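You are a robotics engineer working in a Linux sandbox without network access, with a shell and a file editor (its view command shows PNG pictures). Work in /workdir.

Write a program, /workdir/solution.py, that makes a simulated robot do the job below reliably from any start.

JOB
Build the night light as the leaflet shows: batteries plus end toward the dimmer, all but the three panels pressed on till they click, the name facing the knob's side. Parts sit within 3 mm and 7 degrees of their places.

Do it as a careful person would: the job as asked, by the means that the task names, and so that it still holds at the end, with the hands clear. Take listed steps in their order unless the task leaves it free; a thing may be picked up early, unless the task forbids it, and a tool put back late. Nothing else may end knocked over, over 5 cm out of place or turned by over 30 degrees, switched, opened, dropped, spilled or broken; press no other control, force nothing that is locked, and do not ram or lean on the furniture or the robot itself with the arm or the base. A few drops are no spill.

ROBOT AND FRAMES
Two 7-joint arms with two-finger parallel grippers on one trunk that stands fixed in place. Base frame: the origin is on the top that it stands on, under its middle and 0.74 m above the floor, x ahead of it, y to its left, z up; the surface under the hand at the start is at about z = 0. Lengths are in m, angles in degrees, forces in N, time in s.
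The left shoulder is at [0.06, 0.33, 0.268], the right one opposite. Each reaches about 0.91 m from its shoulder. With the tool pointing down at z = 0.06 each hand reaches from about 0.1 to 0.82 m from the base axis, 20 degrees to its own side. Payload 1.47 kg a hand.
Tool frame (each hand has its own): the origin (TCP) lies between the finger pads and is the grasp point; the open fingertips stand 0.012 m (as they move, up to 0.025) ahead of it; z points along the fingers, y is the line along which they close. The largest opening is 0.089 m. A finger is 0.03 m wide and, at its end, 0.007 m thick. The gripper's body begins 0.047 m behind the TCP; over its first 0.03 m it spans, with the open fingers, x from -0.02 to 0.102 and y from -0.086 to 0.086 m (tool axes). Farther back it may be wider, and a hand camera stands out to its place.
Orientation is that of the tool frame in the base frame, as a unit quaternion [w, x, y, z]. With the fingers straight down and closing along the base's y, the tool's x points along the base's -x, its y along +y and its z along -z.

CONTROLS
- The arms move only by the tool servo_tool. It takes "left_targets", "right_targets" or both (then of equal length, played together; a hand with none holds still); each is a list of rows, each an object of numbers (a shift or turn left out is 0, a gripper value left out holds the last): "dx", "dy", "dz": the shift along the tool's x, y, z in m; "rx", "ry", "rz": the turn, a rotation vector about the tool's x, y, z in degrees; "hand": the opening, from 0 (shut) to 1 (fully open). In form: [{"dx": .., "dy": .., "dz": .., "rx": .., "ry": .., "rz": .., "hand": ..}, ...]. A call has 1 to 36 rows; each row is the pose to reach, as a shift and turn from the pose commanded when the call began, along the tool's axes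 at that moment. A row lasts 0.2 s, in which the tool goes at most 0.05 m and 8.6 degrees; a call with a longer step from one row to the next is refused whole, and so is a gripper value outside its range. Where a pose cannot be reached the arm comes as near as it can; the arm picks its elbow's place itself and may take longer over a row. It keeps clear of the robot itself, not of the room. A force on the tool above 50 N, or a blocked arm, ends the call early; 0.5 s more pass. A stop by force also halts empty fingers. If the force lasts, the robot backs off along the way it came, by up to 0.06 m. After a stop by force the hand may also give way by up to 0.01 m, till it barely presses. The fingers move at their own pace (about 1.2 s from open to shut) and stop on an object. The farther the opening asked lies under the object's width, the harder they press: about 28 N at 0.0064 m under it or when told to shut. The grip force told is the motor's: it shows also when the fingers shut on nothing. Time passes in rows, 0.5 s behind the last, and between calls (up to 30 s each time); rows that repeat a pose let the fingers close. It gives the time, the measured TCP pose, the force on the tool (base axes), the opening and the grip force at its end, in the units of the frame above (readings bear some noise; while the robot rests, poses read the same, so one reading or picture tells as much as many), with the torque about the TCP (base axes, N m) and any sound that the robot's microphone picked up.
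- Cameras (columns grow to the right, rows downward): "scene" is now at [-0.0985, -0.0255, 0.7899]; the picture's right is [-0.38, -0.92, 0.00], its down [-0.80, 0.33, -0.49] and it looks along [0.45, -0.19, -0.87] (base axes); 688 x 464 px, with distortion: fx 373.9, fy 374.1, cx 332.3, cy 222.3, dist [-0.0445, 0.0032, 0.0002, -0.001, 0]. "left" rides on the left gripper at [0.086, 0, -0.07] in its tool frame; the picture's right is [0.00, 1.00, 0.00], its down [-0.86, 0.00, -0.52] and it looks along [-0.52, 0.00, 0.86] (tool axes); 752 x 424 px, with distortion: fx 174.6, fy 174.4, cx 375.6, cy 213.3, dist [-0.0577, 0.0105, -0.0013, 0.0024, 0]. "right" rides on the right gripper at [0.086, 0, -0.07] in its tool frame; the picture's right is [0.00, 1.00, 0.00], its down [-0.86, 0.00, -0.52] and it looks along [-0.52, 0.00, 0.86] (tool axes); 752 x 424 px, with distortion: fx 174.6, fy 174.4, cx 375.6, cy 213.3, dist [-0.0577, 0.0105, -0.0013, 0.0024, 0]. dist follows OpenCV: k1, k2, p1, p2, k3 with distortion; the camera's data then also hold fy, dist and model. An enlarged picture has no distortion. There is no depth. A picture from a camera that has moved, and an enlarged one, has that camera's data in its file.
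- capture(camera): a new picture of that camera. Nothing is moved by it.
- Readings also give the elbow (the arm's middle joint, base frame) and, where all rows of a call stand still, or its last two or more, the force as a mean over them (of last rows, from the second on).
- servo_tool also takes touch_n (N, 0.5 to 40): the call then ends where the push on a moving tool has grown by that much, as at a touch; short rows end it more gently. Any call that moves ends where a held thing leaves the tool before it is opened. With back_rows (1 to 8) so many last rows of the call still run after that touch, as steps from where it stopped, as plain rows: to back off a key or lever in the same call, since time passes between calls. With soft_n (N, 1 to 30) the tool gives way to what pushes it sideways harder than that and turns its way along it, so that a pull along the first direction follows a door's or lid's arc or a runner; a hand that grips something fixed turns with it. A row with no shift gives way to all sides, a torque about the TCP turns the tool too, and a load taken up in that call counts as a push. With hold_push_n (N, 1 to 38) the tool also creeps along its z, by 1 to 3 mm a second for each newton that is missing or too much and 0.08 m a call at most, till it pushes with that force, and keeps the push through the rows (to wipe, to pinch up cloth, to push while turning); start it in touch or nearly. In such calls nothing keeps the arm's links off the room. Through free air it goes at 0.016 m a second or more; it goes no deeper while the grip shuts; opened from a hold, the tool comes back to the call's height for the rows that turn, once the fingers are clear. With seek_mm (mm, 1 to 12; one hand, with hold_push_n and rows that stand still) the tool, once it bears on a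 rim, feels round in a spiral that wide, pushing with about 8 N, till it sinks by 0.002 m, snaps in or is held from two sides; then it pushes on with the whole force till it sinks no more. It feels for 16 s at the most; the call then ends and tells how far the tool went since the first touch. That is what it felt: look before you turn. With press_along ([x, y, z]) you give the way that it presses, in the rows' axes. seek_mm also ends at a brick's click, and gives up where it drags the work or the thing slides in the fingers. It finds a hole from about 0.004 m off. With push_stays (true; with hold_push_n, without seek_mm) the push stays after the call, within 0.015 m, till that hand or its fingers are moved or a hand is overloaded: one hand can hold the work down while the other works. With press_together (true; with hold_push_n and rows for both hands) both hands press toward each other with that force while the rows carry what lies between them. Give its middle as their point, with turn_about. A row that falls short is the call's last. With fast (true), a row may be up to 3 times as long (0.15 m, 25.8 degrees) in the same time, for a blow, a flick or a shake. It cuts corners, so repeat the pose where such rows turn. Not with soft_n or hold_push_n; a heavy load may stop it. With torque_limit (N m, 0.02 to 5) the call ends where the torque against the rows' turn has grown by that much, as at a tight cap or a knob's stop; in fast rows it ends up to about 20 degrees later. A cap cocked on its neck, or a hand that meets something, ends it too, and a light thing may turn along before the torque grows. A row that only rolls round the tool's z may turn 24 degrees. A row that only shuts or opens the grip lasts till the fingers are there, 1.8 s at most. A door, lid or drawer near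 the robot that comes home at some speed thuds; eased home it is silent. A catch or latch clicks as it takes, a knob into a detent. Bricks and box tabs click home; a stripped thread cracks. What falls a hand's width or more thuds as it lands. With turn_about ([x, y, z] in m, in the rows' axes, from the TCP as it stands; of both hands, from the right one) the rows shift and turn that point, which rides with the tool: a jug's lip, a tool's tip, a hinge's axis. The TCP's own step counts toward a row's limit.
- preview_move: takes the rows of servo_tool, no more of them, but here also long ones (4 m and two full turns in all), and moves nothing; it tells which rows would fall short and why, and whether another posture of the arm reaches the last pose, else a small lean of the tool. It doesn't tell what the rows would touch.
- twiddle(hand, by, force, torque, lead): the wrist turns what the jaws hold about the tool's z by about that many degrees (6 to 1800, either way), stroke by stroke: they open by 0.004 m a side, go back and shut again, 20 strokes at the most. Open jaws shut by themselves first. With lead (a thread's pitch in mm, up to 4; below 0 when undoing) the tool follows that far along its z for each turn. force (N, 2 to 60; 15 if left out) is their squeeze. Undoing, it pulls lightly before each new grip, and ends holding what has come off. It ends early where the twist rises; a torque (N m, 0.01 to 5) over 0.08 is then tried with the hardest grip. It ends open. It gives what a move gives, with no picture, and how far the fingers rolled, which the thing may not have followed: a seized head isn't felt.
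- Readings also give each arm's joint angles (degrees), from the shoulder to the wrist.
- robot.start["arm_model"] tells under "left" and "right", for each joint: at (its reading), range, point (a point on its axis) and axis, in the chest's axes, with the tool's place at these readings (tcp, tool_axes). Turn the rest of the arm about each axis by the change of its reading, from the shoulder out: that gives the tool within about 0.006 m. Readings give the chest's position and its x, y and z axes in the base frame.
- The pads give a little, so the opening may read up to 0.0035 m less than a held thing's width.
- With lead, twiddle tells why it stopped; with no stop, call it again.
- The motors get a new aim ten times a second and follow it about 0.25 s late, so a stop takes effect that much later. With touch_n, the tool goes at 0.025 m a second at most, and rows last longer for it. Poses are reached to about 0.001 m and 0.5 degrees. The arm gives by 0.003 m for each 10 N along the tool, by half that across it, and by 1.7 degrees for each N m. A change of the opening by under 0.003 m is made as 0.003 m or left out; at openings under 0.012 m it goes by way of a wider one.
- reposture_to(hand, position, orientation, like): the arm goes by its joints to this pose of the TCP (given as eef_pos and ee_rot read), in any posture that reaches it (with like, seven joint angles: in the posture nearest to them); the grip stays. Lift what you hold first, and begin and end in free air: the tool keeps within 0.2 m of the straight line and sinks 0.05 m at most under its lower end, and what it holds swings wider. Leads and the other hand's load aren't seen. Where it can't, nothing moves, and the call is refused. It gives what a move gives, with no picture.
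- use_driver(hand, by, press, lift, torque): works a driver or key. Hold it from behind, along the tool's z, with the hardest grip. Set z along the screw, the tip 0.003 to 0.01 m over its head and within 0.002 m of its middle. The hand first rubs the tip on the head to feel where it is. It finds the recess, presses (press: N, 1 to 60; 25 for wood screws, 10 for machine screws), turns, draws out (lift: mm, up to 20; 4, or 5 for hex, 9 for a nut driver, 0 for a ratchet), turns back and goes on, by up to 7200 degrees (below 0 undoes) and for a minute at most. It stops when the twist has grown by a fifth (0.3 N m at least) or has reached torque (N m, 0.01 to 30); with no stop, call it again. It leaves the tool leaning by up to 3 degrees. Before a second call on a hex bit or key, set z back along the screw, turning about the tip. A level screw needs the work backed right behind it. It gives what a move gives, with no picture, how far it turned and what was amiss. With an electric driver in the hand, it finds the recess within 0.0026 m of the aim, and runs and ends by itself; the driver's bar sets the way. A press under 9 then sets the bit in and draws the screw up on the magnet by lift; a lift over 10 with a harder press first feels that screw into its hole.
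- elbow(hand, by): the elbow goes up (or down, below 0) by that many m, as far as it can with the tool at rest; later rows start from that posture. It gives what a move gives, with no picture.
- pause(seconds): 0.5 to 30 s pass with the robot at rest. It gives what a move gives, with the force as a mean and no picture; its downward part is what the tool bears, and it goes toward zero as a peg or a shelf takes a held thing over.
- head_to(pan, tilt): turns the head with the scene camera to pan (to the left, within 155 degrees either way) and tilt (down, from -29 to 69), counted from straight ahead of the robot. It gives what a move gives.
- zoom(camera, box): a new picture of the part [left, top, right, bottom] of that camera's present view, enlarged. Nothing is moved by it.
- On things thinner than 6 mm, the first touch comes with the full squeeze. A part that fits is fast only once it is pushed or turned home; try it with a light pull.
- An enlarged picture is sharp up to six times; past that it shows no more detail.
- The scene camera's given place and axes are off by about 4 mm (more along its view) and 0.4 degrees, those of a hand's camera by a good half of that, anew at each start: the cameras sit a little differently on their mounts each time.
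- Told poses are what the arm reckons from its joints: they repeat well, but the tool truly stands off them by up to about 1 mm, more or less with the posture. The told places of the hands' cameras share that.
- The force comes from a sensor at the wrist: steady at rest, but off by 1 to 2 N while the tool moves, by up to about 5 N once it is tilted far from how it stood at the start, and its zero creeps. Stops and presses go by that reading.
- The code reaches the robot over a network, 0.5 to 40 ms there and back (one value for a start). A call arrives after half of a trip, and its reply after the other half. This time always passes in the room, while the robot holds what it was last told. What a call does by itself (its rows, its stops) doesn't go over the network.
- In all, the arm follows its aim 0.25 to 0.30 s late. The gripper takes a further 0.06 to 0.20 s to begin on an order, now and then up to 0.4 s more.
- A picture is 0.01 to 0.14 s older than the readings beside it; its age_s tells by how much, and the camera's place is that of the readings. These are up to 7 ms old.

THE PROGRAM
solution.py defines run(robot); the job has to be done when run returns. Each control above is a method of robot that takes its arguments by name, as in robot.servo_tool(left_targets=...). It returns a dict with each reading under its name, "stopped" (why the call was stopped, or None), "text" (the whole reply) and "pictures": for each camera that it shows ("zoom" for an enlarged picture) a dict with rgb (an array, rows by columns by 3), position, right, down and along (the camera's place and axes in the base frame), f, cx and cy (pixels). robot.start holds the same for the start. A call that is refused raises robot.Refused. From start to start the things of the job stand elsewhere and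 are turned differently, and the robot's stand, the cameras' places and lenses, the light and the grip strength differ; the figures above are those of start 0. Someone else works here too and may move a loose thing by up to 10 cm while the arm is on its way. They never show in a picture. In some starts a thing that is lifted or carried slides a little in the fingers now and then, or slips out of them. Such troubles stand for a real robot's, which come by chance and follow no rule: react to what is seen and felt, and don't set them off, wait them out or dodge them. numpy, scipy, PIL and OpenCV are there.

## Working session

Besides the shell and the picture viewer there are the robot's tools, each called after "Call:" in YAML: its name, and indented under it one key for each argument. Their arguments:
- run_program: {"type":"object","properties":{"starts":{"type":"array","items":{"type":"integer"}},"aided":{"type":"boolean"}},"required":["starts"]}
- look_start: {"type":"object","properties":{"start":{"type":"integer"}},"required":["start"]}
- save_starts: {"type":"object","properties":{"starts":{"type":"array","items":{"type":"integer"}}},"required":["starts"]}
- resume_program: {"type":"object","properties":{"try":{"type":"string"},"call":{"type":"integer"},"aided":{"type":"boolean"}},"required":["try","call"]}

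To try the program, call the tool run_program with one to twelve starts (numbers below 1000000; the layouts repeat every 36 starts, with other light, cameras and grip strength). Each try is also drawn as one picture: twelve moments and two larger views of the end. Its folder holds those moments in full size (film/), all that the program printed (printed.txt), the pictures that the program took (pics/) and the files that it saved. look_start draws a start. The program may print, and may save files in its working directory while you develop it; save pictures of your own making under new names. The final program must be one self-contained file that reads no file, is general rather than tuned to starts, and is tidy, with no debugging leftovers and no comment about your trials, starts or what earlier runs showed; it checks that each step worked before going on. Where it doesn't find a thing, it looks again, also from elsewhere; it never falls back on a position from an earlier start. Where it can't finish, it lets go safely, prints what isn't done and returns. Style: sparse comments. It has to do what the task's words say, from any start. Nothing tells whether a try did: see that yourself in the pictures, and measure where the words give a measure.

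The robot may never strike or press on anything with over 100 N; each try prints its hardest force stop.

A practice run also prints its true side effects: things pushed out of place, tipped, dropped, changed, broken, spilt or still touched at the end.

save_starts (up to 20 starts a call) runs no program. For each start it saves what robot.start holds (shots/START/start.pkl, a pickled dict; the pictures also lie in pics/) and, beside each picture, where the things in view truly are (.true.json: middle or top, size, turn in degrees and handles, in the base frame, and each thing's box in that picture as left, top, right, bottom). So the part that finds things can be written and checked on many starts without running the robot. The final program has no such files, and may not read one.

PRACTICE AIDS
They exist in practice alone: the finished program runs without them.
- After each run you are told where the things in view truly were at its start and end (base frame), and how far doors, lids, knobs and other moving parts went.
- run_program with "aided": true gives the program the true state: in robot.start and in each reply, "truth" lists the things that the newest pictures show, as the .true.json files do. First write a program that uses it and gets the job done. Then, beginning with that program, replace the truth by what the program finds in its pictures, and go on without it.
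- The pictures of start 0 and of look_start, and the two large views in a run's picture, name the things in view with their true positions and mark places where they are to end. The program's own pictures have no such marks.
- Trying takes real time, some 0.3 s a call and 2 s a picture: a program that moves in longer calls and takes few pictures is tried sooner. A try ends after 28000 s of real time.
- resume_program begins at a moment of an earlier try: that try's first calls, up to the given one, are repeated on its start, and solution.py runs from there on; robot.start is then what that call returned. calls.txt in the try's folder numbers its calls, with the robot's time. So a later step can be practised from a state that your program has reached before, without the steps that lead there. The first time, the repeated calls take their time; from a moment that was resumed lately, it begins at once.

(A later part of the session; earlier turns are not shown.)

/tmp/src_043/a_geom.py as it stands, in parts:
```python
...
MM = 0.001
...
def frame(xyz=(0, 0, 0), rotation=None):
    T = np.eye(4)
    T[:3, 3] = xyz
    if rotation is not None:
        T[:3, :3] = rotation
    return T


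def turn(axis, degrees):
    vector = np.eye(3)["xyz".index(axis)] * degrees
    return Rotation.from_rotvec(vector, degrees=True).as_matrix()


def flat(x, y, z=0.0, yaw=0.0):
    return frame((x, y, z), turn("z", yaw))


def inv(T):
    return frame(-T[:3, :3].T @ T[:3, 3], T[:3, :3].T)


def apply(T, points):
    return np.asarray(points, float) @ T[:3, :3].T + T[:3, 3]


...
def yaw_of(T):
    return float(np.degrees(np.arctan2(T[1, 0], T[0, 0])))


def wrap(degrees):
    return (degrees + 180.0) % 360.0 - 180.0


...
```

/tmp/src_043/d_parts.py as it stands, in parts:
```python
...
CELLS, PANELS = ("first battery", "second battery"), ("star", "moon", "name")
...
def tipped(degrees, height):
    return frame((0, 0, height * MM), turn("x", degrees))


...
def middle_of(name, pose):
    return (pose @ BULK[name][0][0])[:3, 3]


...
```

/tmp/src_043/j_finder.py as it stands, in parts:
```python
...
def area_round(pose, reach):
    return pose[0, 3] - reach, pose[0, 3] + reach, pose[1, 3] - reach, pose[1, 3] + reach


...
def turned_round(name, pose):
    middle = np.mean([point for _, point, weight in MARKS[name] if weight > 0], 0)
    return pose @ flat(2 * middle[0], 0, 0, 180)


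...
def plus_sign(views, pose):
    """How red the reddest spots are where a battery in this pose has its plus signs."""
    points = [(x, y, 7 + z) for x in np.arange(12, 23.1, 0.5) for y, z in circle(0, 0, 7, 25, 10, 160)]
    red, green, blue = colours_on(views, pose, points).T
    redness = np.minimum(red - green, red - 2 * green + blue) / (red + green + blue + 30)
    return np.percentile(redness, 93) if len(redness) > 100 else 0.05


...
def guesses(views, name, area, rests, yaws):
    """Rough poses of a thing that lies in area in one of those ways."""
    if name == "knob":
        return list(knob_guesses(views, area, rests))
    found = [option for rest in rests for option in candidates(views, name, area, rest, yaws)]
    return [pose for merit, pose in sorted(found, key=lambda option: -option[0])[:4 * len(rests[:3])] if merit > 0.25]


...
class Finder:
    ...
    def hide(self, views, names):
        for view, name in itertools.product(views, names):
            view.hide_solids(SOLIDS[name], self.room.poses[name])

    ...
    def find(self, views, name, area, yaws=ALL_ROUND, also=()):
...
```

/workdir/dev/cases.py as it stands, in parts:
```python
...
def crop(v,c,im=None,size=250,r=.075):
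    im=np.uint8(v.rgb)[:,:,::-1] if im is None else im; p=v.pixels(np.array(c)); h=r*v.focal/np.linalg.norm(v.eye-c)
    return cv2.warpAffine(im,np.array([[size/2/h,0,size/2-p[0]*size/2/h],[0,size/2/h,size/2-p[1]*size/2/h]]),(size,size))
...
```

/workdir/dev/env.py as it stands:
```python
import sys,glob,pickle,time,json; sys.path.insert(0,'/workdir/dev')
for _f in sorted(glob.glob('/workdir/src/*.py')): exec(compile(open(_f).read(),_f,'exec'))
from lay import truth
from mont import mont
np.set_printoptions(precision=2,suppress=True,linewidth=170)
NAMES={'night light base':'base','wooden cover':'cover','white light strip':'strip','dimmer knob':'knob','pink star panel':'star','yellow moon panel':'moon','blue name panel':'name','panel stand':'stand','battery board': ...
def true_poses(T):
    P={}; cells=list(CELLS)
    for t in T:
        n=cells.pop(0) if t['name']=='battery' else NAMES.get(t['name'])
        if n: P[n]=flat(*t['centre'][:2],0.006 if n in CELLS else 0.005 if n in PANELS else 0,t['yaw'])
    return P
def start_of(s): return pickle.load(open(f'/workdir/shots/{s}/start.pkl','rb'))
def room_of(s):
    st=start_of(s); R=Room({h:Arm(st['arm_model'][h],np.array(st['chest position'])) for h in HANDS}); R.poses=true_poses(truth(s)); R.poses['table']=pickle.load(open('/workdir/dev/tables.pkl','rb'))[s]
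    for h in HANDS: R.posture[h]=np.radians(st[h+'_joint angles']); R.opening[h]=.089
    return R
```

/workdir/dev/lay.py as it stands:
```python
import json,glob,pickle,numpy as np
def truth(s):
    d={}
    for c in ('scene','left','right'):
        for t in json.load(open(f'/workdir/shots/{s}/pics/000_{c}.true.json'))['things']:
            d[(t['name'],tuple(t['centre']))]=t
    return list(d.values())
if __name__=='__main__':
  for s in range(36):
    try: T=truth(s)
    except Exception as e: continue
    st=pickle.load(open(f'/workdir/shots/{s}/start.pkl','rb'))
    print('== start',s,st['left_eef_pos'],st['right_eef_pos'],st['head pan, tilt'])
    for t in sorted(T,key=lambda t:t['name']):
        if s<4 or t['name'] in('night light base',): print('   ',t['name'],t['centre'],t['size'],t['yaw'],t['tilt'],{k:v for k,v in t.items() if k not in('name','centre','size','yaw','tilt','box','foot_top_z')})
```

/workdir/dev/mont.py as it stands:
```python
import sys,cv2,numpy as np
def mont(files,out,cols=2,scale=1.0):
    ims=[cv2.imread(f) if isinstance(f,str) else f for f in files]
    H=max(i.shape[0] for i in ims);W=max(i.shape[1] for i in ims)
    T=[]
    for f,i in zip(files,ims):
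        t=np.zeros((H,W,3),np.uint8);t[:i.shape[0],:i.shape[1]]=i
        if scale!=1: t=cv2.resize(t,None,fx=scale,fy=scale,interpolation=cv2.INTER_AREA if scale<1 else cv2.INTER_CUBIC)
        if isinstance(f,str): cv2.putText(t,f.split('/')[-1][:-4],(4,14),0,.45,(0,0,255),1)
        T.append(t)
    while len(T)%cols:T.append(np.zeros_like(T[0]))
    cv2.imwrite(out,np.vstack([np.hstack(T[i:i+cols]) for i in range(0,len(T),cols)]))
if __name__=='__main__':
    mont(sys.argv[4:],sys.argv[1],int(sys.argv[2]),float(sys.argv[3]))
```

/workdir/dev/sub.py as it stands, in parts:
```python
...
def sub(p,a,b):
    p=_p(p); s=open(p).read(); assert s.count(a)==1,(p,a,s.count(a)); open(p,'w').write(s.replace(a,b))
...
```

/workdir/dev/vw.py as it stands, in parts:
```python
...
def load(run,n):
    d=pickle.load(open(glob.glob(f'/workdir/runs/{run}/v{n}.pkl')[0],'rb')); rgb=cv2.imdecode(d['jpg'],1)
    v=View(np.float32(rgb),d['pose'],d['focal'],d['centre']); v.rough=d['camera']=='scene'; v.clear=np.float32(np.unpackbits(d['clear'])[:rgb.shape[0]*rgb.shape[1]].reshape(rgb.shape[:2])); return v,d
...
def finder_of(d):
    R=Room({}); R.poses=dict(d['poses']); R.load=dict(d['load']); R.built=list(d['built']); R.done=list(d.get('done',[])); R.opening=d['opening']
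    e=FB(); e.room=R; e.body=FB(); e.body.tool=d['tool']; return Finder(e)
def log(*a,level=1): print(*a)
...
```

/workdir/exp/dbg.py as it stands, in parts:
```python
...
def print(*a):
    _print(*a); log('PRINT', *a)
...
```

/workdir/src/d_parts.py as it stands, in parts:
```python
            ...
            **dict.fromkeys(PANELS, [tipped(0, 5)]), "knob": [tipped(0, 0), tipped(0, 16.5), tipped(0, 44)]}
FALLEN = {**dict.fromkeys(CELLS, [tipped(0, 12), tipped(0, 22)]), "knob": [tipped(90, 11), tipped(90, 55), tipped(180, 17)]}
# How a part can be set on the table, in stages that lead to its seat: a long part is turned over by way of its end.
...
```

```bash
cd /workdir && cat dev/vw.py dev/cases.py; sed -n '/^def candidates/,/^class Eyes/p' src/g_search.py src/h_eyes.py; grep -n "^def \|^class " src/a_geom.py src/b_solids.py src/g_search.py src/h_eyes.py
```

```text
from env import *
def load(run,n):
    d=pickle.load(open(glob.glob(f'/workdir/runs/{run}/v{n}.pkl')[0],'rb')); rgb=cv2.imdecode(d['jpg'],1)
    v=View(np.float32(rgb),d['pose'],d['focal'],d['centre']); v.rough=d['camera']=='scene'; v.clear=np.float32(np.unpackbits(d['clear'])[:rgb.shape[0]*rgb.shape[1]].reshape(rgb.shape[:2])); return v,d
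class FB: pass
def finder_of(d):
    R=Room({}); R.poses=dict(d['poses']); R.load=dict(d['load']); R.built=list(d['built']); R.done=list(d.get('done',[])); R.opening=d['opening']
    e=FB(); e.room=R; e.body=FB(); e.body.tool=d['tool']; return Finder(e)
def log(*a,level=1): print(*a)
def report(*a): pass
import env; env.log=log; env.report=report
def draw(v,d,wires=True):
    im=np.ascontiguousarray(np.uint8(v.rgb*(.6+.4*v.clear[...,None]))[:,:,::-1])
    if wires:
        G=dict(d['poses']); G.update({l[0]:d['tool'][h]@l[1] for h,l in d['load'].items() if l})
        for n,P in G.items():
            o=outline_in(v,SOLIDS[n],P,[(SOLIDS[m],Q) for m,Q in G.items() if m!=n]) if n not in ('leaflet','table') else None
            if o:
                for p in v.pixels(apply(P,o['point'])): cv2.circle(im,tuple(np.int32(p*8)),10,(0,255,0),-1,cv2.LINE_AA,3)
    return im
if __name__=='__main__':
    run,cols,sc=sys.argv[1],int(sys.argv[2]),float(sys.argv[3]); ims=[]
    for n in sys.argv[4:]:
        im=draw(*load(run,n.rstrip('r')),not n.endswith('r')); cv2.putText(im,n,(5,22),0,.8,(0,0,255),2); ims.append(im)
    mont(ims,'/workdir/pics/m.png',cols,sc)
from vw import *
import re,ast
def cases(prefix):
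    out=[]
    for R in sorted(glob.glob(f'/workdir/runs/{prefix}*')):
        for l in open(R+'/log.txt'):
            m=re.search(r'CASE (\w+) (\d+) (\d+) (\d+) (\[.*?\]) (\{.*\})',l)
            if m: out.append(dict(run=R.split('/')[-1],name=m[1],scene=list(range(int(m[2])-5,int(m[2])+1)),hand=list(range(int(m[3])-int(m[4])+1,int(m[3])+1)),mid=np.array(ast.literal_eval(m[5])),truth=ast.literal_eval(m[6])))
    return out
def crop(v,c,im=None,size=250,r=.075):
    im=np.uint8(v.rgb)[:,:,::-1] if im is None else im; p=v.pixels(np.array(c)); h=r*v.focal/np.linalg.norm(v.eye-c)
    return cv2.warpAffine(im,np.array([[size/2/h,0,size/2-p[0]*size/2/h],[0,size/2/h,size/2-p[1]*size/2/h]]),(size,size))
if __name__=='__main__':
    ims=[]
    for c in cases(sys.argv[1]):
        if c['name']=='knob' or c['truth'].get('tilt',0)<3: continue
        for n in c['hand'][:2]:
            v,d=load(c['run'],n); im=crop(v,c['truth']['centre'],size=210); cv2.putText(im,f"{c['run'][-2:]} {c['name']} {c['truth'].get('tilt')}",(3,14),0,.5,(0,0,255),1); ims.append(im)
    mont(ims,'/workdir/pics/m.png',6,1)
def candidates(views, name, area, rest=np.eye(4), yaws=range(0, 360, 5), count=4):
    """The likeliest poses, with their merits, of a thing that rests somewhere in area (x0, x1, y0, y1)."""
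    step = 0.004 if name == "leaflet" else 0.002
    probes = [(kind, apply(rest, point), weight) for kind, point, weight in MARKS[name]]
    pad = int(max(np.hypot(*point[:2]) for _, point, _ in probes) / step) + 2
    xs, ys = np.arange(area[0], area[1], step), np.arange(area[2], area[3], step)
    grid = np.stack(np.meshgrid(np.arange(-pad, len(xs) + pad) * step + xs[0],
                                np.arange(-pad, len(ys) + pad) * step + ys[0], [0.0], indexing="ij"), -1)[:, :, 0]

    @functools.cache
    def level(kind, z):
        total, seen = 0.0, 1e-6
        for view in views:
            pixels = view.pixels(grid + z * UP)
            clear = view.sample(pixels, view.clear)
            total, seen = total + clear * view.sample(pixels, view.likeness[kind]), seen + clear
        return cv2.dilate(total / seen, None, iterations=int(kind == "led"))

    best, best_yaw = np.full((len(xs), len(ys)), -1.0), np.zeros((len(xs), len(ys)))
    for yaw in yaws:
        merit, spin = np.zeros(best.shape, np.float32), turn("z", yaw)
        for kind, point, weight in probes:
            i, j = pad + np.round((spin @ point)[:2] / step).astype(int)
            merit += np.float32(weight) * level(kind, round(point[2] / step) * step)[i:i + len(xs), j:j + len(ys)]
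        merit = cv2.GaussianBlur(merit, (0, 0), 1.0)
        best_yaw[merit > best] = yaw
        best = np.maximum(best, merit)
    found = []
    for _ in range(count):
        i, j = np.unravel_index(best.argmax(), best.shape)
        found.append((best[i, j], flat(xs[i], ys[j], 0, best_yaw[i, j]) @ rest))
        best[max(i - 10, 0):i + 11, max(j - 10, 0):j + 11] = -1
    return found


def colour_of(name):
    return KINDS[PLAIN.get(name, SOLIDS[name])[0].kind]


def tumbled(views, name, point, random, count=80):
    """Likely poses of a part that lies any way near point, by how its shape covers its colour in all views."""
    solids, (middle, half) = PLAIN.get(name, SOLIDS[name]), BULK[name][0]
    maps = [view.likeness[colour_of(name)] * view.clear for view in views]

    def colour(points):
        return np.mean([view.sample(view.pixels(points), image) for view, image in zip(views, maps)], 0)

    near = random.uniform(-1, 1, (9000, 3)) * (half + 0.014) * (1, name in PLAIN, 1)
    out = np.min([np.max(apply(middle, near) @ solid.normals.T - solid.offsets, 1) for solid in solids], 0)
    rim = 0.007 if name == "strip" else 0.003
    probes = np.vstack([near[(out < 0) & (out > -0.004 if name in PLAIN else True)][:70],
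                        near[(out > rim) & (out < rim + 0.005)][:70]])
    cloud = random.uniform(np.r_[point[:2] - 0.14, 0], np.r_[point[:2] + 0.14, 0.11], (300, 400, 3))
    weights = np.float64(colour(cloud)).ravel() ** 8 + 1e-9
    places = random.choice(cloud.reshape(-1, 3), (20000, 1), p=weights / weights.sum())
    spins = Rotation.random(20000, random).as_matrix()[:, None]
    for scale in (1.4, 1, 1, 0.7, 0.7, 0.5, 0.5, 0.4, 0.3, 0.2, 0.15, 0.1, 0.1):
        points = probes @ np.swapaxes(spins, 2, 3) + places[:, :, None]
        inside, outside = np.moveaxis(colour(points.reshape(-1, 140, 3)).reshape(*places.shape[:2], 2, -1).mean(-1), -1, 0)
        merits = inside - (0.5 if name == "cover" else 1) * outside - 10 * np.maximum(-points[:, :, :70, 2].min(-1), 0)
        rows = np.argsort(-merits.max(1))[:count]
        best = rows, merits[rows].argmax(1)
        sway = np.r_[np.full(3, 0.005), 0.009 / np.maximum(np.hypot(np.roll(half, 1), np.roll(half, 2)), 0.03)]
        steps = random.normal(size=(count, 30, 6)) * sway * scale * (np.arange(30) > 0)[:, None]
        spins = spins[best][:, None] @ Rotation.from_rotvec(steps[..., 3:].reshape(-1, 3)).as_matrix().reshape(count, -1, 3, 3)
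        places = places[best][:, None] + steps[..., :3]
    corners, poses = np.vstack([solid.corners for solid in solids]), []
    for pose in (frame(place, spin) @ inv(middle) for place, spin in zip(places[:, 0], spins[:, 0])):
        if all(cdist(apply(pose, corners), apply(known, corners)).min(1).max() > 0.006 for known in poses):
            poses.append(pose)
    return poses[:16]


def blots(views, kind, area, height):
    """The width, the root of the area and the place of each patch of that colour in area, if it is at that height."""
    for view in views:
        _, _, boxes, middles = cv2.connectedComponentsWithStats(np.uint8(view.likeness[kind] > 0.5))
        rays = view.rays(middles)
        reaches = (view.eye[2] - height) / np.maximum(-rays[:, 2], 0.01)
        points = view.eye + reaches[:, None] * rays + 0.005 * rays * (1, 1, 0)
        sizes = np.c_[boxes[:, 2:4].max(1), np.sqrt(boxes[:, 4])] * (reaches * (rays @ view.pose[:3, 2]) / view.focal)[:, None]
        for (x, y, _), (width, size), shown in list(zip(points, sizes, view.shows(middles)))[1:]:
            if shown and area[0] < x < area[1] and area[2] < y < area[3]:
                yield width, size, flat(x, y)


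def find_table(views, step=0.005, reach=1.4):
    """The pose of the table top's middle, from where its four edges show. Its x points to the back wall."""
    offsets = np.arange(-reach, reach, step)
    grid = np.stack(np.meshgrid(offsets, offsets, [0.0], indexing="ij"), -1)[:, :, 0]
    slopes, seen = 0.0, 0.3
    for view in views:
        pixels = view.pixels(grid)
        light = cv2.GaussianBlur(np.log(view.sample(pixels, view.smooth).sum(-1) + 60), (0, 0), 1.0)
        clear = cv2.erode(np.float32(view.shows(pixels)), np.ones((7, 7)))[..., None]
        slope = np.stack(np.gradient(light), -1)
        slopes, seen = slopes + clear * slope / (np.linalg.norm(slope, axis=-1, keepdims=True) + 0.02), seen + clear
    slopes, (deep, wide) = np.float32(slopes / seen), np.round(TABLE_SIZE / 2 / step).astype(int)
    options = []
    for yaw in np.arange(-60, 60.1, 1.0):
        spin = turn("z", yaw)
        rows, columns = np.moveaxis(np.float32((grid @ spin.T + reach)[..., :2] / step), -1, 0)
        ahead, left = np.moveaxis(cv2.remap(slopes, columns, rows, cv2.INTER_LINEAR) @ spin[:2, :2], -1, 0)
        ahead, left = cv2.blur(ahead, (2 * wide + 1, 1)), cv2.blur(left, (1, 2 * deep + 1))
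        merit = np.roll(ahead, deep, 0) - np.roll(ahead, -deep, 0) + np.roll(left, wide, 1) - np.roll(left, -wide, 1)
        merit[np.any(np.abs(grid[..., :2]) > TABLE_SIZE / 2, -1)] = -1
        options.append((merit.max(), frame(spin @ grid.reshape(-1, 3)[merit.argmax()], spin)))
    return max(options, key=lambda option: option[0])[1]


WORK_AREA = (-0.08, 0.64, -0.7, 0.64)


class Eyes:
src/a_geom.py:20:def unit(v):
src/a_geom.py:24:def dots(a, b):
src/a_geom.py:28:def ramp(x, zero, one):
src/a_geom.py:32:def frame(xyz=(0, 0, 0), rotation=None):
src/a_geom.py:40:def turn(axis, degrees):
src/a_geom.py:45:def flat(x, y, z=0.0, yaw=0.0):
src/a_geom.py:49:def inv(T):
src/a_geom.py:53:def apply(T, points):
src/a_geom.py:57:def twist(v):
src/a_geom.py:61:def untwist(T):
src/a_geom.py:65:def yaw_of(T):
src/a_geom.py:69:def wrap(degrees):
src/a_geom.py:73:def raised(T, height):
src/a_geom.py:77:def gap_between(A, B):
src/a_geom.py:82:def lean_of(T):
src/b_solids.py:20:def contrast_table():
src/b_solids.py:37:class Solid:
src/b_solids.py:79:def rectangle(x0, x1, y0, y1):
src/b_solids.py:83:def circle(x, y, radius, count=24, start=0.0, sweep=360.0):
src/b_solids.py:88:def block(kind, x, y, length, width, z0, z1, **options):
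src/b_solids.py:93:def post(kind, x, y, radius, z0, z1, count=24, **options):
src/b_solids.py:97:def first_hit(eye, rays, groups):
src/b_solids.py:112:class View:
src/b_solids.py:181:def outline_in(view, solids, pose, others=()):
src/b_solids.py:207:def find_edges(view, outline, pose, reach):
src/b_solids.py:242:def edge_errors(edges, pose_in_camera):
src/b_solids.py:248:def robust_weights(edges, error, width):
src/b_solids.py:253:def spread(mm, degrees):
src/b_solids.py:257:class Fit(namedtuple("Fit", "pose count total")):
src/b_solids.py:265:def fit_pose(views, solids, guess, freedom, reaches=(5, 3, 1.5, 0.8), others=()):
src/g_search.py:5:def marks(kind, inside, outside, place=np.eye(4)):
src/g_search.py:11:def patch(kind, length, width, z, x=0.0, y=0.0, rim=7.0):
src/g_search.py:19:def on_face(points):
src/g_search.py:23:def leaflet_marks():
src/g_search.py:34:def panel_marks(kind, height, radius):
src/g_search.py:52:def candidates(views, name, area, rest=np.eye(4), yaws=range(0, 360, 5), count=4):
src/g_search.py:87:def colour_of(name):
src/g_search.py:91:def tumbled(views, name, point, random, count=80):
src/g_search.py:125:def blots(views, kind, area, height):
src/g_search.py:138:def find_table(views, step=0.005, reach=1.4):
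src/h_eyes.py:6:class Eyes:
```

```bash
cd /workdir/dev && cat > cells.py <<'EOF'
from vw import *
from cases import crop
import re
def cell_cases(prefix):
    out=[]
    for R in sorted(glob.glob(f'/workdir/runs/{prefix}*')):
        run=R.split('/')[-1]
        for l in open(R+'/log.txt'):
            m=re.match(r'\[\d+/(\d+)\] +(made (\w+ battery)|PRINT (?:Trouble: )?the (\w+ battery) is not where)',l)
            if not m: continue
            p=int(m[1]); name=m[3] or m[4]; vs=[]
            for n in (p-2,p-1,p):
                try: v,d=load(run,n)
                except IndexError: continue
                if d['camera']!='scene' and name in d['poses'] and np.abs(d['poses'][name]-load(run,p)[1]['poses'][name]).max()<1e-9: vs.append(n)
            v,d=load(run,p)
            T=[t for t in d['truth'] if t['name']=='battery']
            if not T or len(vs)<2: continue
            t=min(T,key=lambda t:np.linalg.norm((t['centre']-d['poses'][name][:3,3])[:2]))
            b=[t for t in d['truth'] if 'base' in t['name']]
            B=flat(*b[0]['centre'][:2],0,b[0]['yaw']) if b else d['poses']['base']
            out.append(dict(run=run,p=p,name=name,views=vs,made=bool(m[3]),t=t,B=B,rel=apply(inv(B),np.array(t['centre']))*1e3,yaw=wrap(t['yaw']-yaw_of(B)),slope=np.degrees(np.arcsin(np.clip((t['foot_top_z'][1]-t['foot_top_z'][0]-.015)/.046,0,1))),off=np.linalg.norm((t['centre']-d['poses'][name][:3,3])[:2])))
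    return out
if __name__=='__main__':
    C=cell_cases(sys.argv[1]); pickle.dump(C,open(f'cells{sys.argv[1]}.pkl','wb'))
    for i,c in enumerate(C):
        if c['t']['centre'][2]>.009 or not c['made']: print(i,c['run'][9:],c['p'],'M' if c['made'] else '-',c['rel'].round(),round(c['yaw']),round(c['slope']),round(c['off']*1e3))
EOF
OMP_NUM_THREADS=1 PYTHONPATH=.:$PYTHONPATH python3 cells.py 047; sed -n 1,50p ../src/g_search.py; sed -n 181,310p ../src/b_solids.py
```

```text
0 1 17 - [-56. -37.  15.] 123 26 0
1 1 27 - [  86. -199.   13.] 45 1 12
2 1 37 - [  86. -199.   13.] 45 1 12
3 1 47 - [-56. -37.  15.] 123 26 7
4 1 59 - [  86. -199.   13.] 45 1 10
5 1 71 - [  86. -199.   13.] 45 1 10
6 1 87 M [  2. -10.  30.] 1 9 0
7 1 94 M [-0. -1. 20.] -70 2 0
8 11 17 M [-60. -12.  31.] 6 6 0
12 11 68 M [  2. -11.  30.] 2 6 0
13 11 75 M [  2. -11.  31.] 0 2 0
16 12 25 - [38. 52. 11.] 103 16 0
17 12 35 - [38. 52. 11.] 103 16 7
18 12 47 - [38. 52. 11.] 103 16 22
19 12 59 - [38. 52. 11.] 103 16 6
20 12 71 - [38. 52. 11.] 103 16 22
21 12 83 M [38. 52. 11.] 103 16 22
24 14 32 M [-60. -10.  31.] -1 19 0
25 14 39 M [-70.   6.  20.] -60 1 0
27 14 55 M [-7. 12. 20.] 107 7 0
28 14 64 M [  2. -11.  31.] 4 6 0
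29 14 71 - [  6. -34.  16.] 123 29 0
30 14 81 - [  6. -34.  16.] 123 29 13
31 14 92 - [-222. -231.    7.] 137 6 39
32 14 102 - [  6. -34.  16.] 123 29 16
33 14 115 - [-222. -231.    7.] 137 6 16
35 20 17 M [-60. -12.  25.] 66 14 0
36 20 34 M [-61. -11.  25.] 66 13 1
37 20 47 M [  2. -11.  30.] -4 5 0
38 20 54 M [  3. -10.  31.] -5 5 0
39 20 61 M [-5.  6. 20.] 106 2 0
45 4 23 M [-73.  11.  20.] -55 1 0
48 4 48 M [-60. -10.  31.] 2 13 0
51 4 69 M [-60. -11.  31.] -2 4 0
53 5 16 M [-74. -11.  29.] -2 29 0
54 5 23 M [-60. -10.  28.] 60 19 0
55 5 30 M [-76.  19.  20.] 116 4 0
56 5 57 M [ 16. -12.  29.] 1 24 0
58 5 71 - [ -2. -53.  11.] -88 16 0
59 5 81 M [-75.  20.  20.] 116 1 13
60 9 17 M [-66.  -6.  21.] -77 10 0
61 9 46 M [  2. -12.  30.] -1 4 0
63 9 60 M [ 11. -10.  28.] -10 22 0
64 9 67 M [  3. -11.  31.] -6 6 0
66 9 81 M [  2. -11.  28.] 100 9 0


# ---------------------------------------------------------------- finding things in pictures

def marks(kind, inside, outside, place=np.eye(4)):
    """Points in mm that should, and that should not, look like kind; each set weighs one in all."""
    return [(kind, point, sign / len(points)) for points, sign in ((inside, 1), (outside, -1))
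            for point in apply(place, np.reshape(points, (-1, 3)) * MM)]


def patch(kind, length, width, z, x=0.0, y=0.0, rim=7.0):
    along = x + np.linspace(-1, 1, int(length / 25) + 3) * (length / 2 - 4)
    across = y + np.linspace(-1, 1, int(width / 20) + 1 + (width > 20)) * (width / 2 - 4) * (width > 20)
    outside = [(a, y + side * (width / 2 + rim), z) for a in along for side in (-1, 1)]
    outside += [(x + side * (length / 2 + rim), b, z) for b in across for side in (-1, 1)] * 2
    return marks(kind, [(a, b, z) for a in along for b in across], outside)


def on_face(points):
    return [(u, v, 0) for u, v in points]


def leaflet_marks():
    blank = on_face([(-150, 235), (-150, 160), (-50, 160), (50, 160), (150, 155), (145, 110), (145, 30), (50, 22),
                     (-185, 105), (-115, 95), (90, 115), (50, 240), (140, 245)])
    wood = on_face([(120, 215), (145, 210), (170, 203), (115, 68), (140, 66), (165, 66), (20, 68), (45, 62),
                    (70, 54), (-180, 45), (-150, 28), (-125, 40)])
    black = on_face([(-180, 201), (-165, 198), (-150, 194), (-138, 189), (-120, 186)])
    sky = on_face([(-48, 94), (-55, 80), (53, 102), (53, 85)])
    found = marks("wood", wood, blank, SHEET) * 2 + marks("black", black, blank, SHEET) + marks("sky", sky, blank, SHEET)
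    return [(kind, point, weight / 4) for kind, point, weight in found]


def panel_marks(kind, height, radius):
    inside = [(0, 20), (0, 34), *circle(0, height, 0.45 * radius, 5, 90)]
    outside = [(-radius - 6, 20), (radius + 6, 20), *circle(0, height, radius + 7, 5, -20, 220)]
    return marks(kind, on_face(inside), on_face(outside), UPRIGHT)


MARKS = {
    "base": patch("black", 196, 58, 8), "cover": patch("wood", 196, 58, 34, rim=12),
    "stand": patch("wood", 260, 50, 14, rim=10), "board": patch("wood", 90, 100, 6),
    **dict.fromkeys(CELLS, patch("cell", 34.6, 14, 8, x=-7.1, rim=5)),
    "strip": marks("led", [(14 * i, 0, 13.6) for i in range(-5, 6)],
                   [(14 * i, y, 13.6) for i, y in ((-6, 0), (6, 0), *itertools.product((-4, 0, 4), (-1, 1)))
                    for y in [12 * y]]),
    "star": panel_marks("pink", 56, 22), "moon": panel_marks("yellow", 59, 23), "name": panel_marks("sky", 74, 36),
    "leaflet": leaflet_marks(),
}

def outline_in(view, solids, pose, others=()):
    """The points of the solids' outlines that this view should show as edges."""
    samples = np.vstack([s.samples for s in solids])
    own = np.repeat([s.kind for s in solids], [len(s.samples) for s in solids])
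    sight, points = samples[:, :3] - apply(inv(pose), view.eye), apply(pose, samples[:, :3])
    faces = np.sum([dots(sight, samples[:, 6:9]) < 0, dots(sight, samples[:, 9:]) < 0], 0)
    # Bare metal shows its creases too, but not the edges that lie in its shadow.
    keep = np.where(own == KIND["metal"], (faces > 0) & (points[:, 2] > 2.5 * MM), faces == 1)
    keep &= view.shows(view.pixels(points))
    if not keep.any():
        return None
    samples, own, sight, points = samples[keep], own[keep], sight[keep], points[keep]
    out = unit(np.cross(samples[:, 3:6], sight))
    out *= np.sign(np.sum(out * (samples[:, 6:9] + samples[:, 9:]), 1))[:, None]
    out = out @ pose[:3, :3].T
    offsets = np.array([-0.25, 0.25, -0.6, 1.2])[:, None, None] * MM
    rays = unit(points + offsets * out - view.eye).reshape(-1, 3)
    kind, depth = (a.reshape(4, -1) for a in first_hit(view.eye, rays, [(solids, pose), *others]))
    weights = CONTRAST[own, kind[1]]
    keep = (kind[0] == own) & (kind[2] == own) & (kind[1] == kind[3]) & weights.any(1)
    keep &= depth[1] > np.linalg.norm(sight, axis=1) - 1.5 * MM
    either = (own == KIND["metal"]) & np.isin(kind[1], (KIND["table"], KIND["metal"]))
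    return dict(point=samples[keep, :3], tangent=samples[keep, 3:6], out=out[keep],
                weights=weights[keep], either=either[keep]) if keep.any() else None


def find_edges(view, outline, pose, reach):
    """Adds to an outline the planes through the eye in which its edges were found."""
    points = apply(pose, outline["point"])
    tangent = outline["tangent"] @ pose[:3, :3].T
    at = view.pixels(points)
    along = unit(view.pixels(points + MM * tangent) - at)
    across = along[:, ::-1] * (1, -1)
    scale = np.sum((view.pixels(points + MM * outline["out"]) - at) * across, 1) / MM
    across, scale = across * np.sign(scale)[:, None], np.abs(scale)
    span = np.maximum(reach * scale, 2.0)
    stride = max(0.5, np.median(span) / 24)
    half = max(2, int(round(min(0.5 * MM * np.median(scale), 2.0) / stride)))
    count = int(min(span.max(), 2 * np.median(span)) / stride) + half + 1
    steps = np.arange(-count, count + 1) * stride
    line = at[:, None] + steps[:, None] * across[:, None]
    side = np.clip(0.5 * MM * scale, 0.5, 2.5)[:, None, None] * along[:, None]
    profile = sum(view.sample(line + k * side, view.smooth) for k in (-1, 0, 1)) / 3
    signal = np.einsum("nkc,nc->nk", profile, outline["weights"])
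    kernel = np.r_[np.ones(half), 0, -np.ones(half)][None] / half
    response = cv2.filter2D(signal, -1, kernel, borderType=cv2.BORDER_REPLICATE)
    response = np.where(outline["either"][:, None], np.abs(response), response)
    peak = (response >= np.roll(response, 1, 1)) & (response > np.roll(response, -1, 1))
    peak &= (np.abs(steps) <= span[:, None]) & (cv2.erode(np.uint8(view.shows(line)), np.ones((1, 2 * half + 1))) > 0)
    peak[:, :half] = peak[:, -half:] = False
    merit = np.minimum(response, 40) + 0.15 * response
    merit = np.where(peak, merit * (1 - 0.5 * (steps / span[:, None]) ** 2), -1)
    rows, best = np.arange(len(at)), np.clip(merit.argmax(1), 1, len(steps) - 2)
    before, top, after = (response[rows, best + k] for k in (-1, 0, 1))
    shift = 0.5 * (before - after) / np.minimum(before - 2 * top + after, -1e-6)
    found = at + (steps[best] + np.clip(shift, -1, 1) * stride)[:, None] * across
    plane = unit(np.cross(view.rays(found), view.rays(found + along))) @ view.pose[:3, :3]
    seen = (merit[rows, best] > 0) & (top > 5 + 5 * outline["either"])
    return dict(outline, plane=plane, seen=seen, grain=np.maximum(0.12 * MM, 0.35 / scale))


def edge_errors(edges, pose_in_camera):
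    """Misses of the edges in m, and how they change with the thing's pose."""
    local = edges["plane"] @ pose_in_camera[:3, :3]
    return dots(edges["plane"], apply(pose_in_camera, edges["point"])), np.c_[local, np.cross(edges["point"], local)]


def robust_weights(edges, error, width):
    width = np.maximum(width, 4 * edges["grain"])
    return edges["seen"] * np.clip(1 - (error / width) ** 2, 0, 1) ** 2 / (3 * edges["grain"]) ** 2


def spread(mm, degrees):
    return np.r_[np.multiply(mm, MM), np.radians(degrees)]


class Fit(namedtuple("Fit", "pose count total")):
    """A pose, with how many of the edge points that should show were found in their places."""

    @property
    def score(self):
        return self.count / max(self.total, 1)


def fit_pose(views, solids, guess, freedom, reaches=(5, 3, 1.5, 0.8), others=()):
    """Moves the solids from guess, as far as freedom lets them, onto the views' edges."""
    pose, stiffness = guess, np.diag(1 / freedom ** 2)
    for reach in np.multiply(reaches, MM):
        found = []
        for view in views:
            outline = outline_in(view, solids, pose, others)
            if outline:
                found.append((view, find_edges(view, outline, pose, reach)))
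        if not found:
            return Fit(pose, 0, 0)
        for width in reach * np.array([1.5, 1.0, 0.7, 0.5, 0.5]):
            H, g = stiffness.copy(), stiffness @ untwist(inv(guess) @ pose)
            for view, edges in found:
                error, J = edge_errors(edges, inv(view.pose) @ pose)
                weighted = J.T * robust_weights(edges, error, width)
                H, g = H + weighted @ J, g + weighted @ error
            pose = pose @ twist(-np.linalg.solve(H, g))
    good = np.concatenate([edges["seen"] & (np.abs(edge_errors(edges, inv(view.pose) @ pose)[0])
                                            < np.maximum(0.45 * MM, 2.5 * edges["grain"])) for view, edges in found])
    return Fit(pose, int(good.sum()), len(good))
```

```bash
cd /workdir && cat runs/0{30,31,33,34,37,38,39}_*/log.txt runs/0{35,40,43}_*/printed.txt | grep -o "the [a-z ]* \(lies differently\|is not where\|is not seen well\)" | sort | uniq -c | sort -rn; cd dev; cat > t_cell.py <<'EOF'
from cells import *
import env,vw
def quiet(*a,**k): pass
C=pickle.load(open(f'cells{sys.argv[1]}.pkl','rb'))
sel=[int(a) for a in sys.argv[2:]] or range(len(C))
if len(sel)>8: env.log=quiet
from multiprocessing import Pool
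def one(i):
    c=C[i]; L=[load(c['run'],n) for n in c['views']]; d=L[-1][1]; F=finder_of(d); F.upset.add(c['name']); views=[v for v,_ in L]
    t0=time.time(); last=F.room.poses[c['name']]; F.hide(views,['leaflet'])
    pose=F.find(views,c['name'],area_round(last,0.14),also=[last])
    if pose is None: return i,None,time.time()-t0
    return i,((middle_of(c['name'],pose)-c['t']['centre'])*1e3,wrap(yaw_of(pose)-c['t']['yaw']),np.degrees(np.arcsin(pose[2,0]))),time.time()-t0
with Pool(4) as P: res=P.map(one,sel)
for i,r,dt in res:
    c=C[i]
    if r is None or np.abs(r[0]).max()>2 or abs(r[1])>4 or len(sel)<=8: print(i,c['run'][9:],c['p'],c['rel'].round(),round(c['yaw']),round(c['slope']),'->',r and (r[0].round(1),round(r[1]),round(r[2])))
print(len(res),'mean time',np.mean([r[2] for r in res]))
EOF
OMP_NUM_THREADS=1 PYTHONPATH=.:$PYTHONPATH python3 t_cell.py 047 0 3 16 17 29 30 58 | cut -c1-200; nproc
```

```text
     14 the cover lies differently
     14 the cover is not seen well
     11 the strip is not where
     11 the first battery is not where
      9 the strip is not seen well
      8 the knob is not seen well
      6 the strip lies differently
      6 the knob lies differently
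      5 the cover is not where
      3 the knob is not where
      2 the name is not where
      1 the second battery lies differently
      1 the first battery lies differently
      1 the base lies differently
   recognise second battery 18 []
   recognise first battery 16 []
   recognise second battery 10 []
   recognise second battery 16 []
   recognise second battery 22 []
   recognise first battery 16 []
   recognise second battery 12 []
0 1 17 [-56. -37.  15.] 123 26 -> None
3 1 47 [-56. -37.  15.] 123 26 -> None
16 12 25 [38. 52. 11.] 103 16 -> None
17 12 35 [38. 52. 11.] 103 16 -> None
29 14 71 [  6. -34.  16.] 123 29 -> None
30 14 81 [  6. -34.  16.] 123 29 -> None
58 5 71 [ -2. -53.  11.] -88 16 -> None
7 mean time 4.839889866965158
2
```

```bash
cd /workdir/dev && cat > e18.py <<'EOF'
from sub import *
sub('d','''FALLEN = {**dict.fromkeys(CELLS, [tipped(0, 12), tipped(0, 22)]), "knob": [tipped(90, 11), tipped(90, 55), tipped(180, 17)]}''',
'''PROPPED = [frame((0, 0, height * MM), turn("y", slope)) for height in (7, 21) for slope in (16, -16)]
FALLEN = {**dict.fromkeys(CELLS, [tipped(0, 12), tipped(0, 22), *PROPPED]),
          "knob": [tipped(90, 11), tipped(90, 55), tipped(180, 17)]}''')
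sub('j','[:4 * len(rests[:3])]','[:4 * len(rests[:4])]')
EOF
python3 e18.py; sed -i 's/Pool(4)/Pool(2)/' t_cell.py; OMP_NUM_THREADS=1 PYTHONPATH=.:$PYTHONPATH python3 t_cell.py 047 | cut -c1-200; sed -n '/^def turned_round/,/^def colours_on/p' ../src/j_finder.py
```

```text
1 1 27 [  86. -199.   13.] 45 1 -> None
2 1 37 [  86. -199.   13.] 45 1 -> None
4 1 59 [  86. -199.   13.] 45 1 -> None
5 1 71 [  86. -199.   13.] 45 1 -> None
12 11 68 [  2. -11.  30.] 2 6 -> (array([-0.8, -1. , -2. ]), 0, 3)
31 14 92 [-222. -231.    7.] 137 6 -> None
33 14 115 [-222. -231.    7.] 137 6 -> None
34 14 126 [-222. -231.    7.] 137 6 -> None
40 20 70 [-193.   50.    7.] -104 7 -> (array([-13.8,  -4.8,  -0. ]), -179, 0)
59 5 81 [-75.  20.  20.] 116 1 -> (array([-18.4, 100.5,  -8.8]), 156, -10)
68 mean time 4.545305508024552
def turned_round(name, pose):
    middle = np.mean([point for _, point, weight in MARKS[name] if weight > 0], 0)
    return pose @ flat(2 * middle[0], 0, 0, 180)


def colours_on(views, pose, points):
```

```bash
cd /workdir/dev && OMP_NUM_THREADS=1 PYTHONPATH=.:$PYTHONPATH python3 t_cell.py 047 40 | cut -c1-200; cat > t_c40.py <<'EOF'
from cells import *
C=pickle.load(open('cells047.pkl','rb')); c=C[40]; ims=[]
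L=[load(c['run'],n) for n in c['views']]
for v,d in L: ims.append(crop(v,c['t']['centre'],size=330,r=.05))
mont(ims,'/workdir/pics/m.png',3,1)
P=flat(*c['t']['centre'][:2],0,c['t']['yaw']); views=[v for v,_ in L]
print(plus_sign(views,P),plus_sign(views,turned_round(c['name'],P)),[(plus_sign([v],P),plus_sign([v],turned_round(c['name'],P))) for v in views])
EOF
OMP_NUM_THREADS=1 PYTHONPATH=.:$PYTHONPATH python3 t_c40.py; grep -n "^\[[0-9]*/7[0-8]\]" ../runs/047_start20/log.txt | cut -c1-170
```

```text
   recognise second battery 32 ['1.29/z0/t0', '1.28/z0/t0', '1.27/z0/t0', '1.21/z0/t0']
40 20 70 [-193.   50.    7.] -104 7 -> (array([-13.8,  -4.8,  -0. ]), -179, 0)
1 mean time 3.842301368713379
0.0831089 0.14986163 [(np.float32(0.06116556), np.float32(0.159165)), (np.float32(0.107548855), np.float32(-0.013095578)), (np.float32(0.079815716), np.float32(-0.014442947))]
138:[396/70]    recognise second battery 20 ['1.27/z0/t0', '1.21/z0/t0']
139:[396/70]   made second battery [ 460.  -347.9    0. ] -159.4 err [14.8 -0.3  0. ] -179.4 tilt 47
140:[396/70] plan second battery right -13.4 [-14.     0.    28.06] 0
141:[400/71]    recognise second battery 5 ['1.55/z6/t0', '1.54/z0/t0']
142:[400/71]   spot second battery [ 474.9 -342.6    6. ] 20.2 err [0.9 0.  6. ] 0.2 tilt 47
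143:[400/71] PRINT the second battery lies differently
144:[401/71] plan second battery right 11.5 [ 0.    0.   29.06] 0
145:[402/72]    recognise second battery 5 ['1.55/z6/t0', '1.54/z0/t0']
146:[402/72]   spot second battery [ 474.9 -342.6    6. ] 20.3 err [1.  0.1 6. ] 0.3 tilt 47
147:[406/73]    measure second battery 1.0 107 [-0.66  0.1  -5.55  0.   -0.23 -0.5 ]
148:[406/73]    measure second battery 1.0 107 [-0.05 -0.    0.36  0.   -0.19 -0.01]
149:[406/73]   near second battery [ 474.2 -342.8    0. ] 19.8 err [0.2 0.2 0. ] -0.2 tilt 47
150:[410/73]    grip 0.0145
151:[437/78]    recognise second battery 24 ['1.70/z0/t0', '1.65/z0/t0']
152:[437/78]    recognise base 1 ['1.64/z0/t0']
153:[437/78]   made second battery [ 461.2 -106.     0. ] -103.5 err [-0.   0.2  0. ] -0.5 tilt 84
154:[437/78] plan second battery right 19.4 [ 0.    0.   29.06] 0
```

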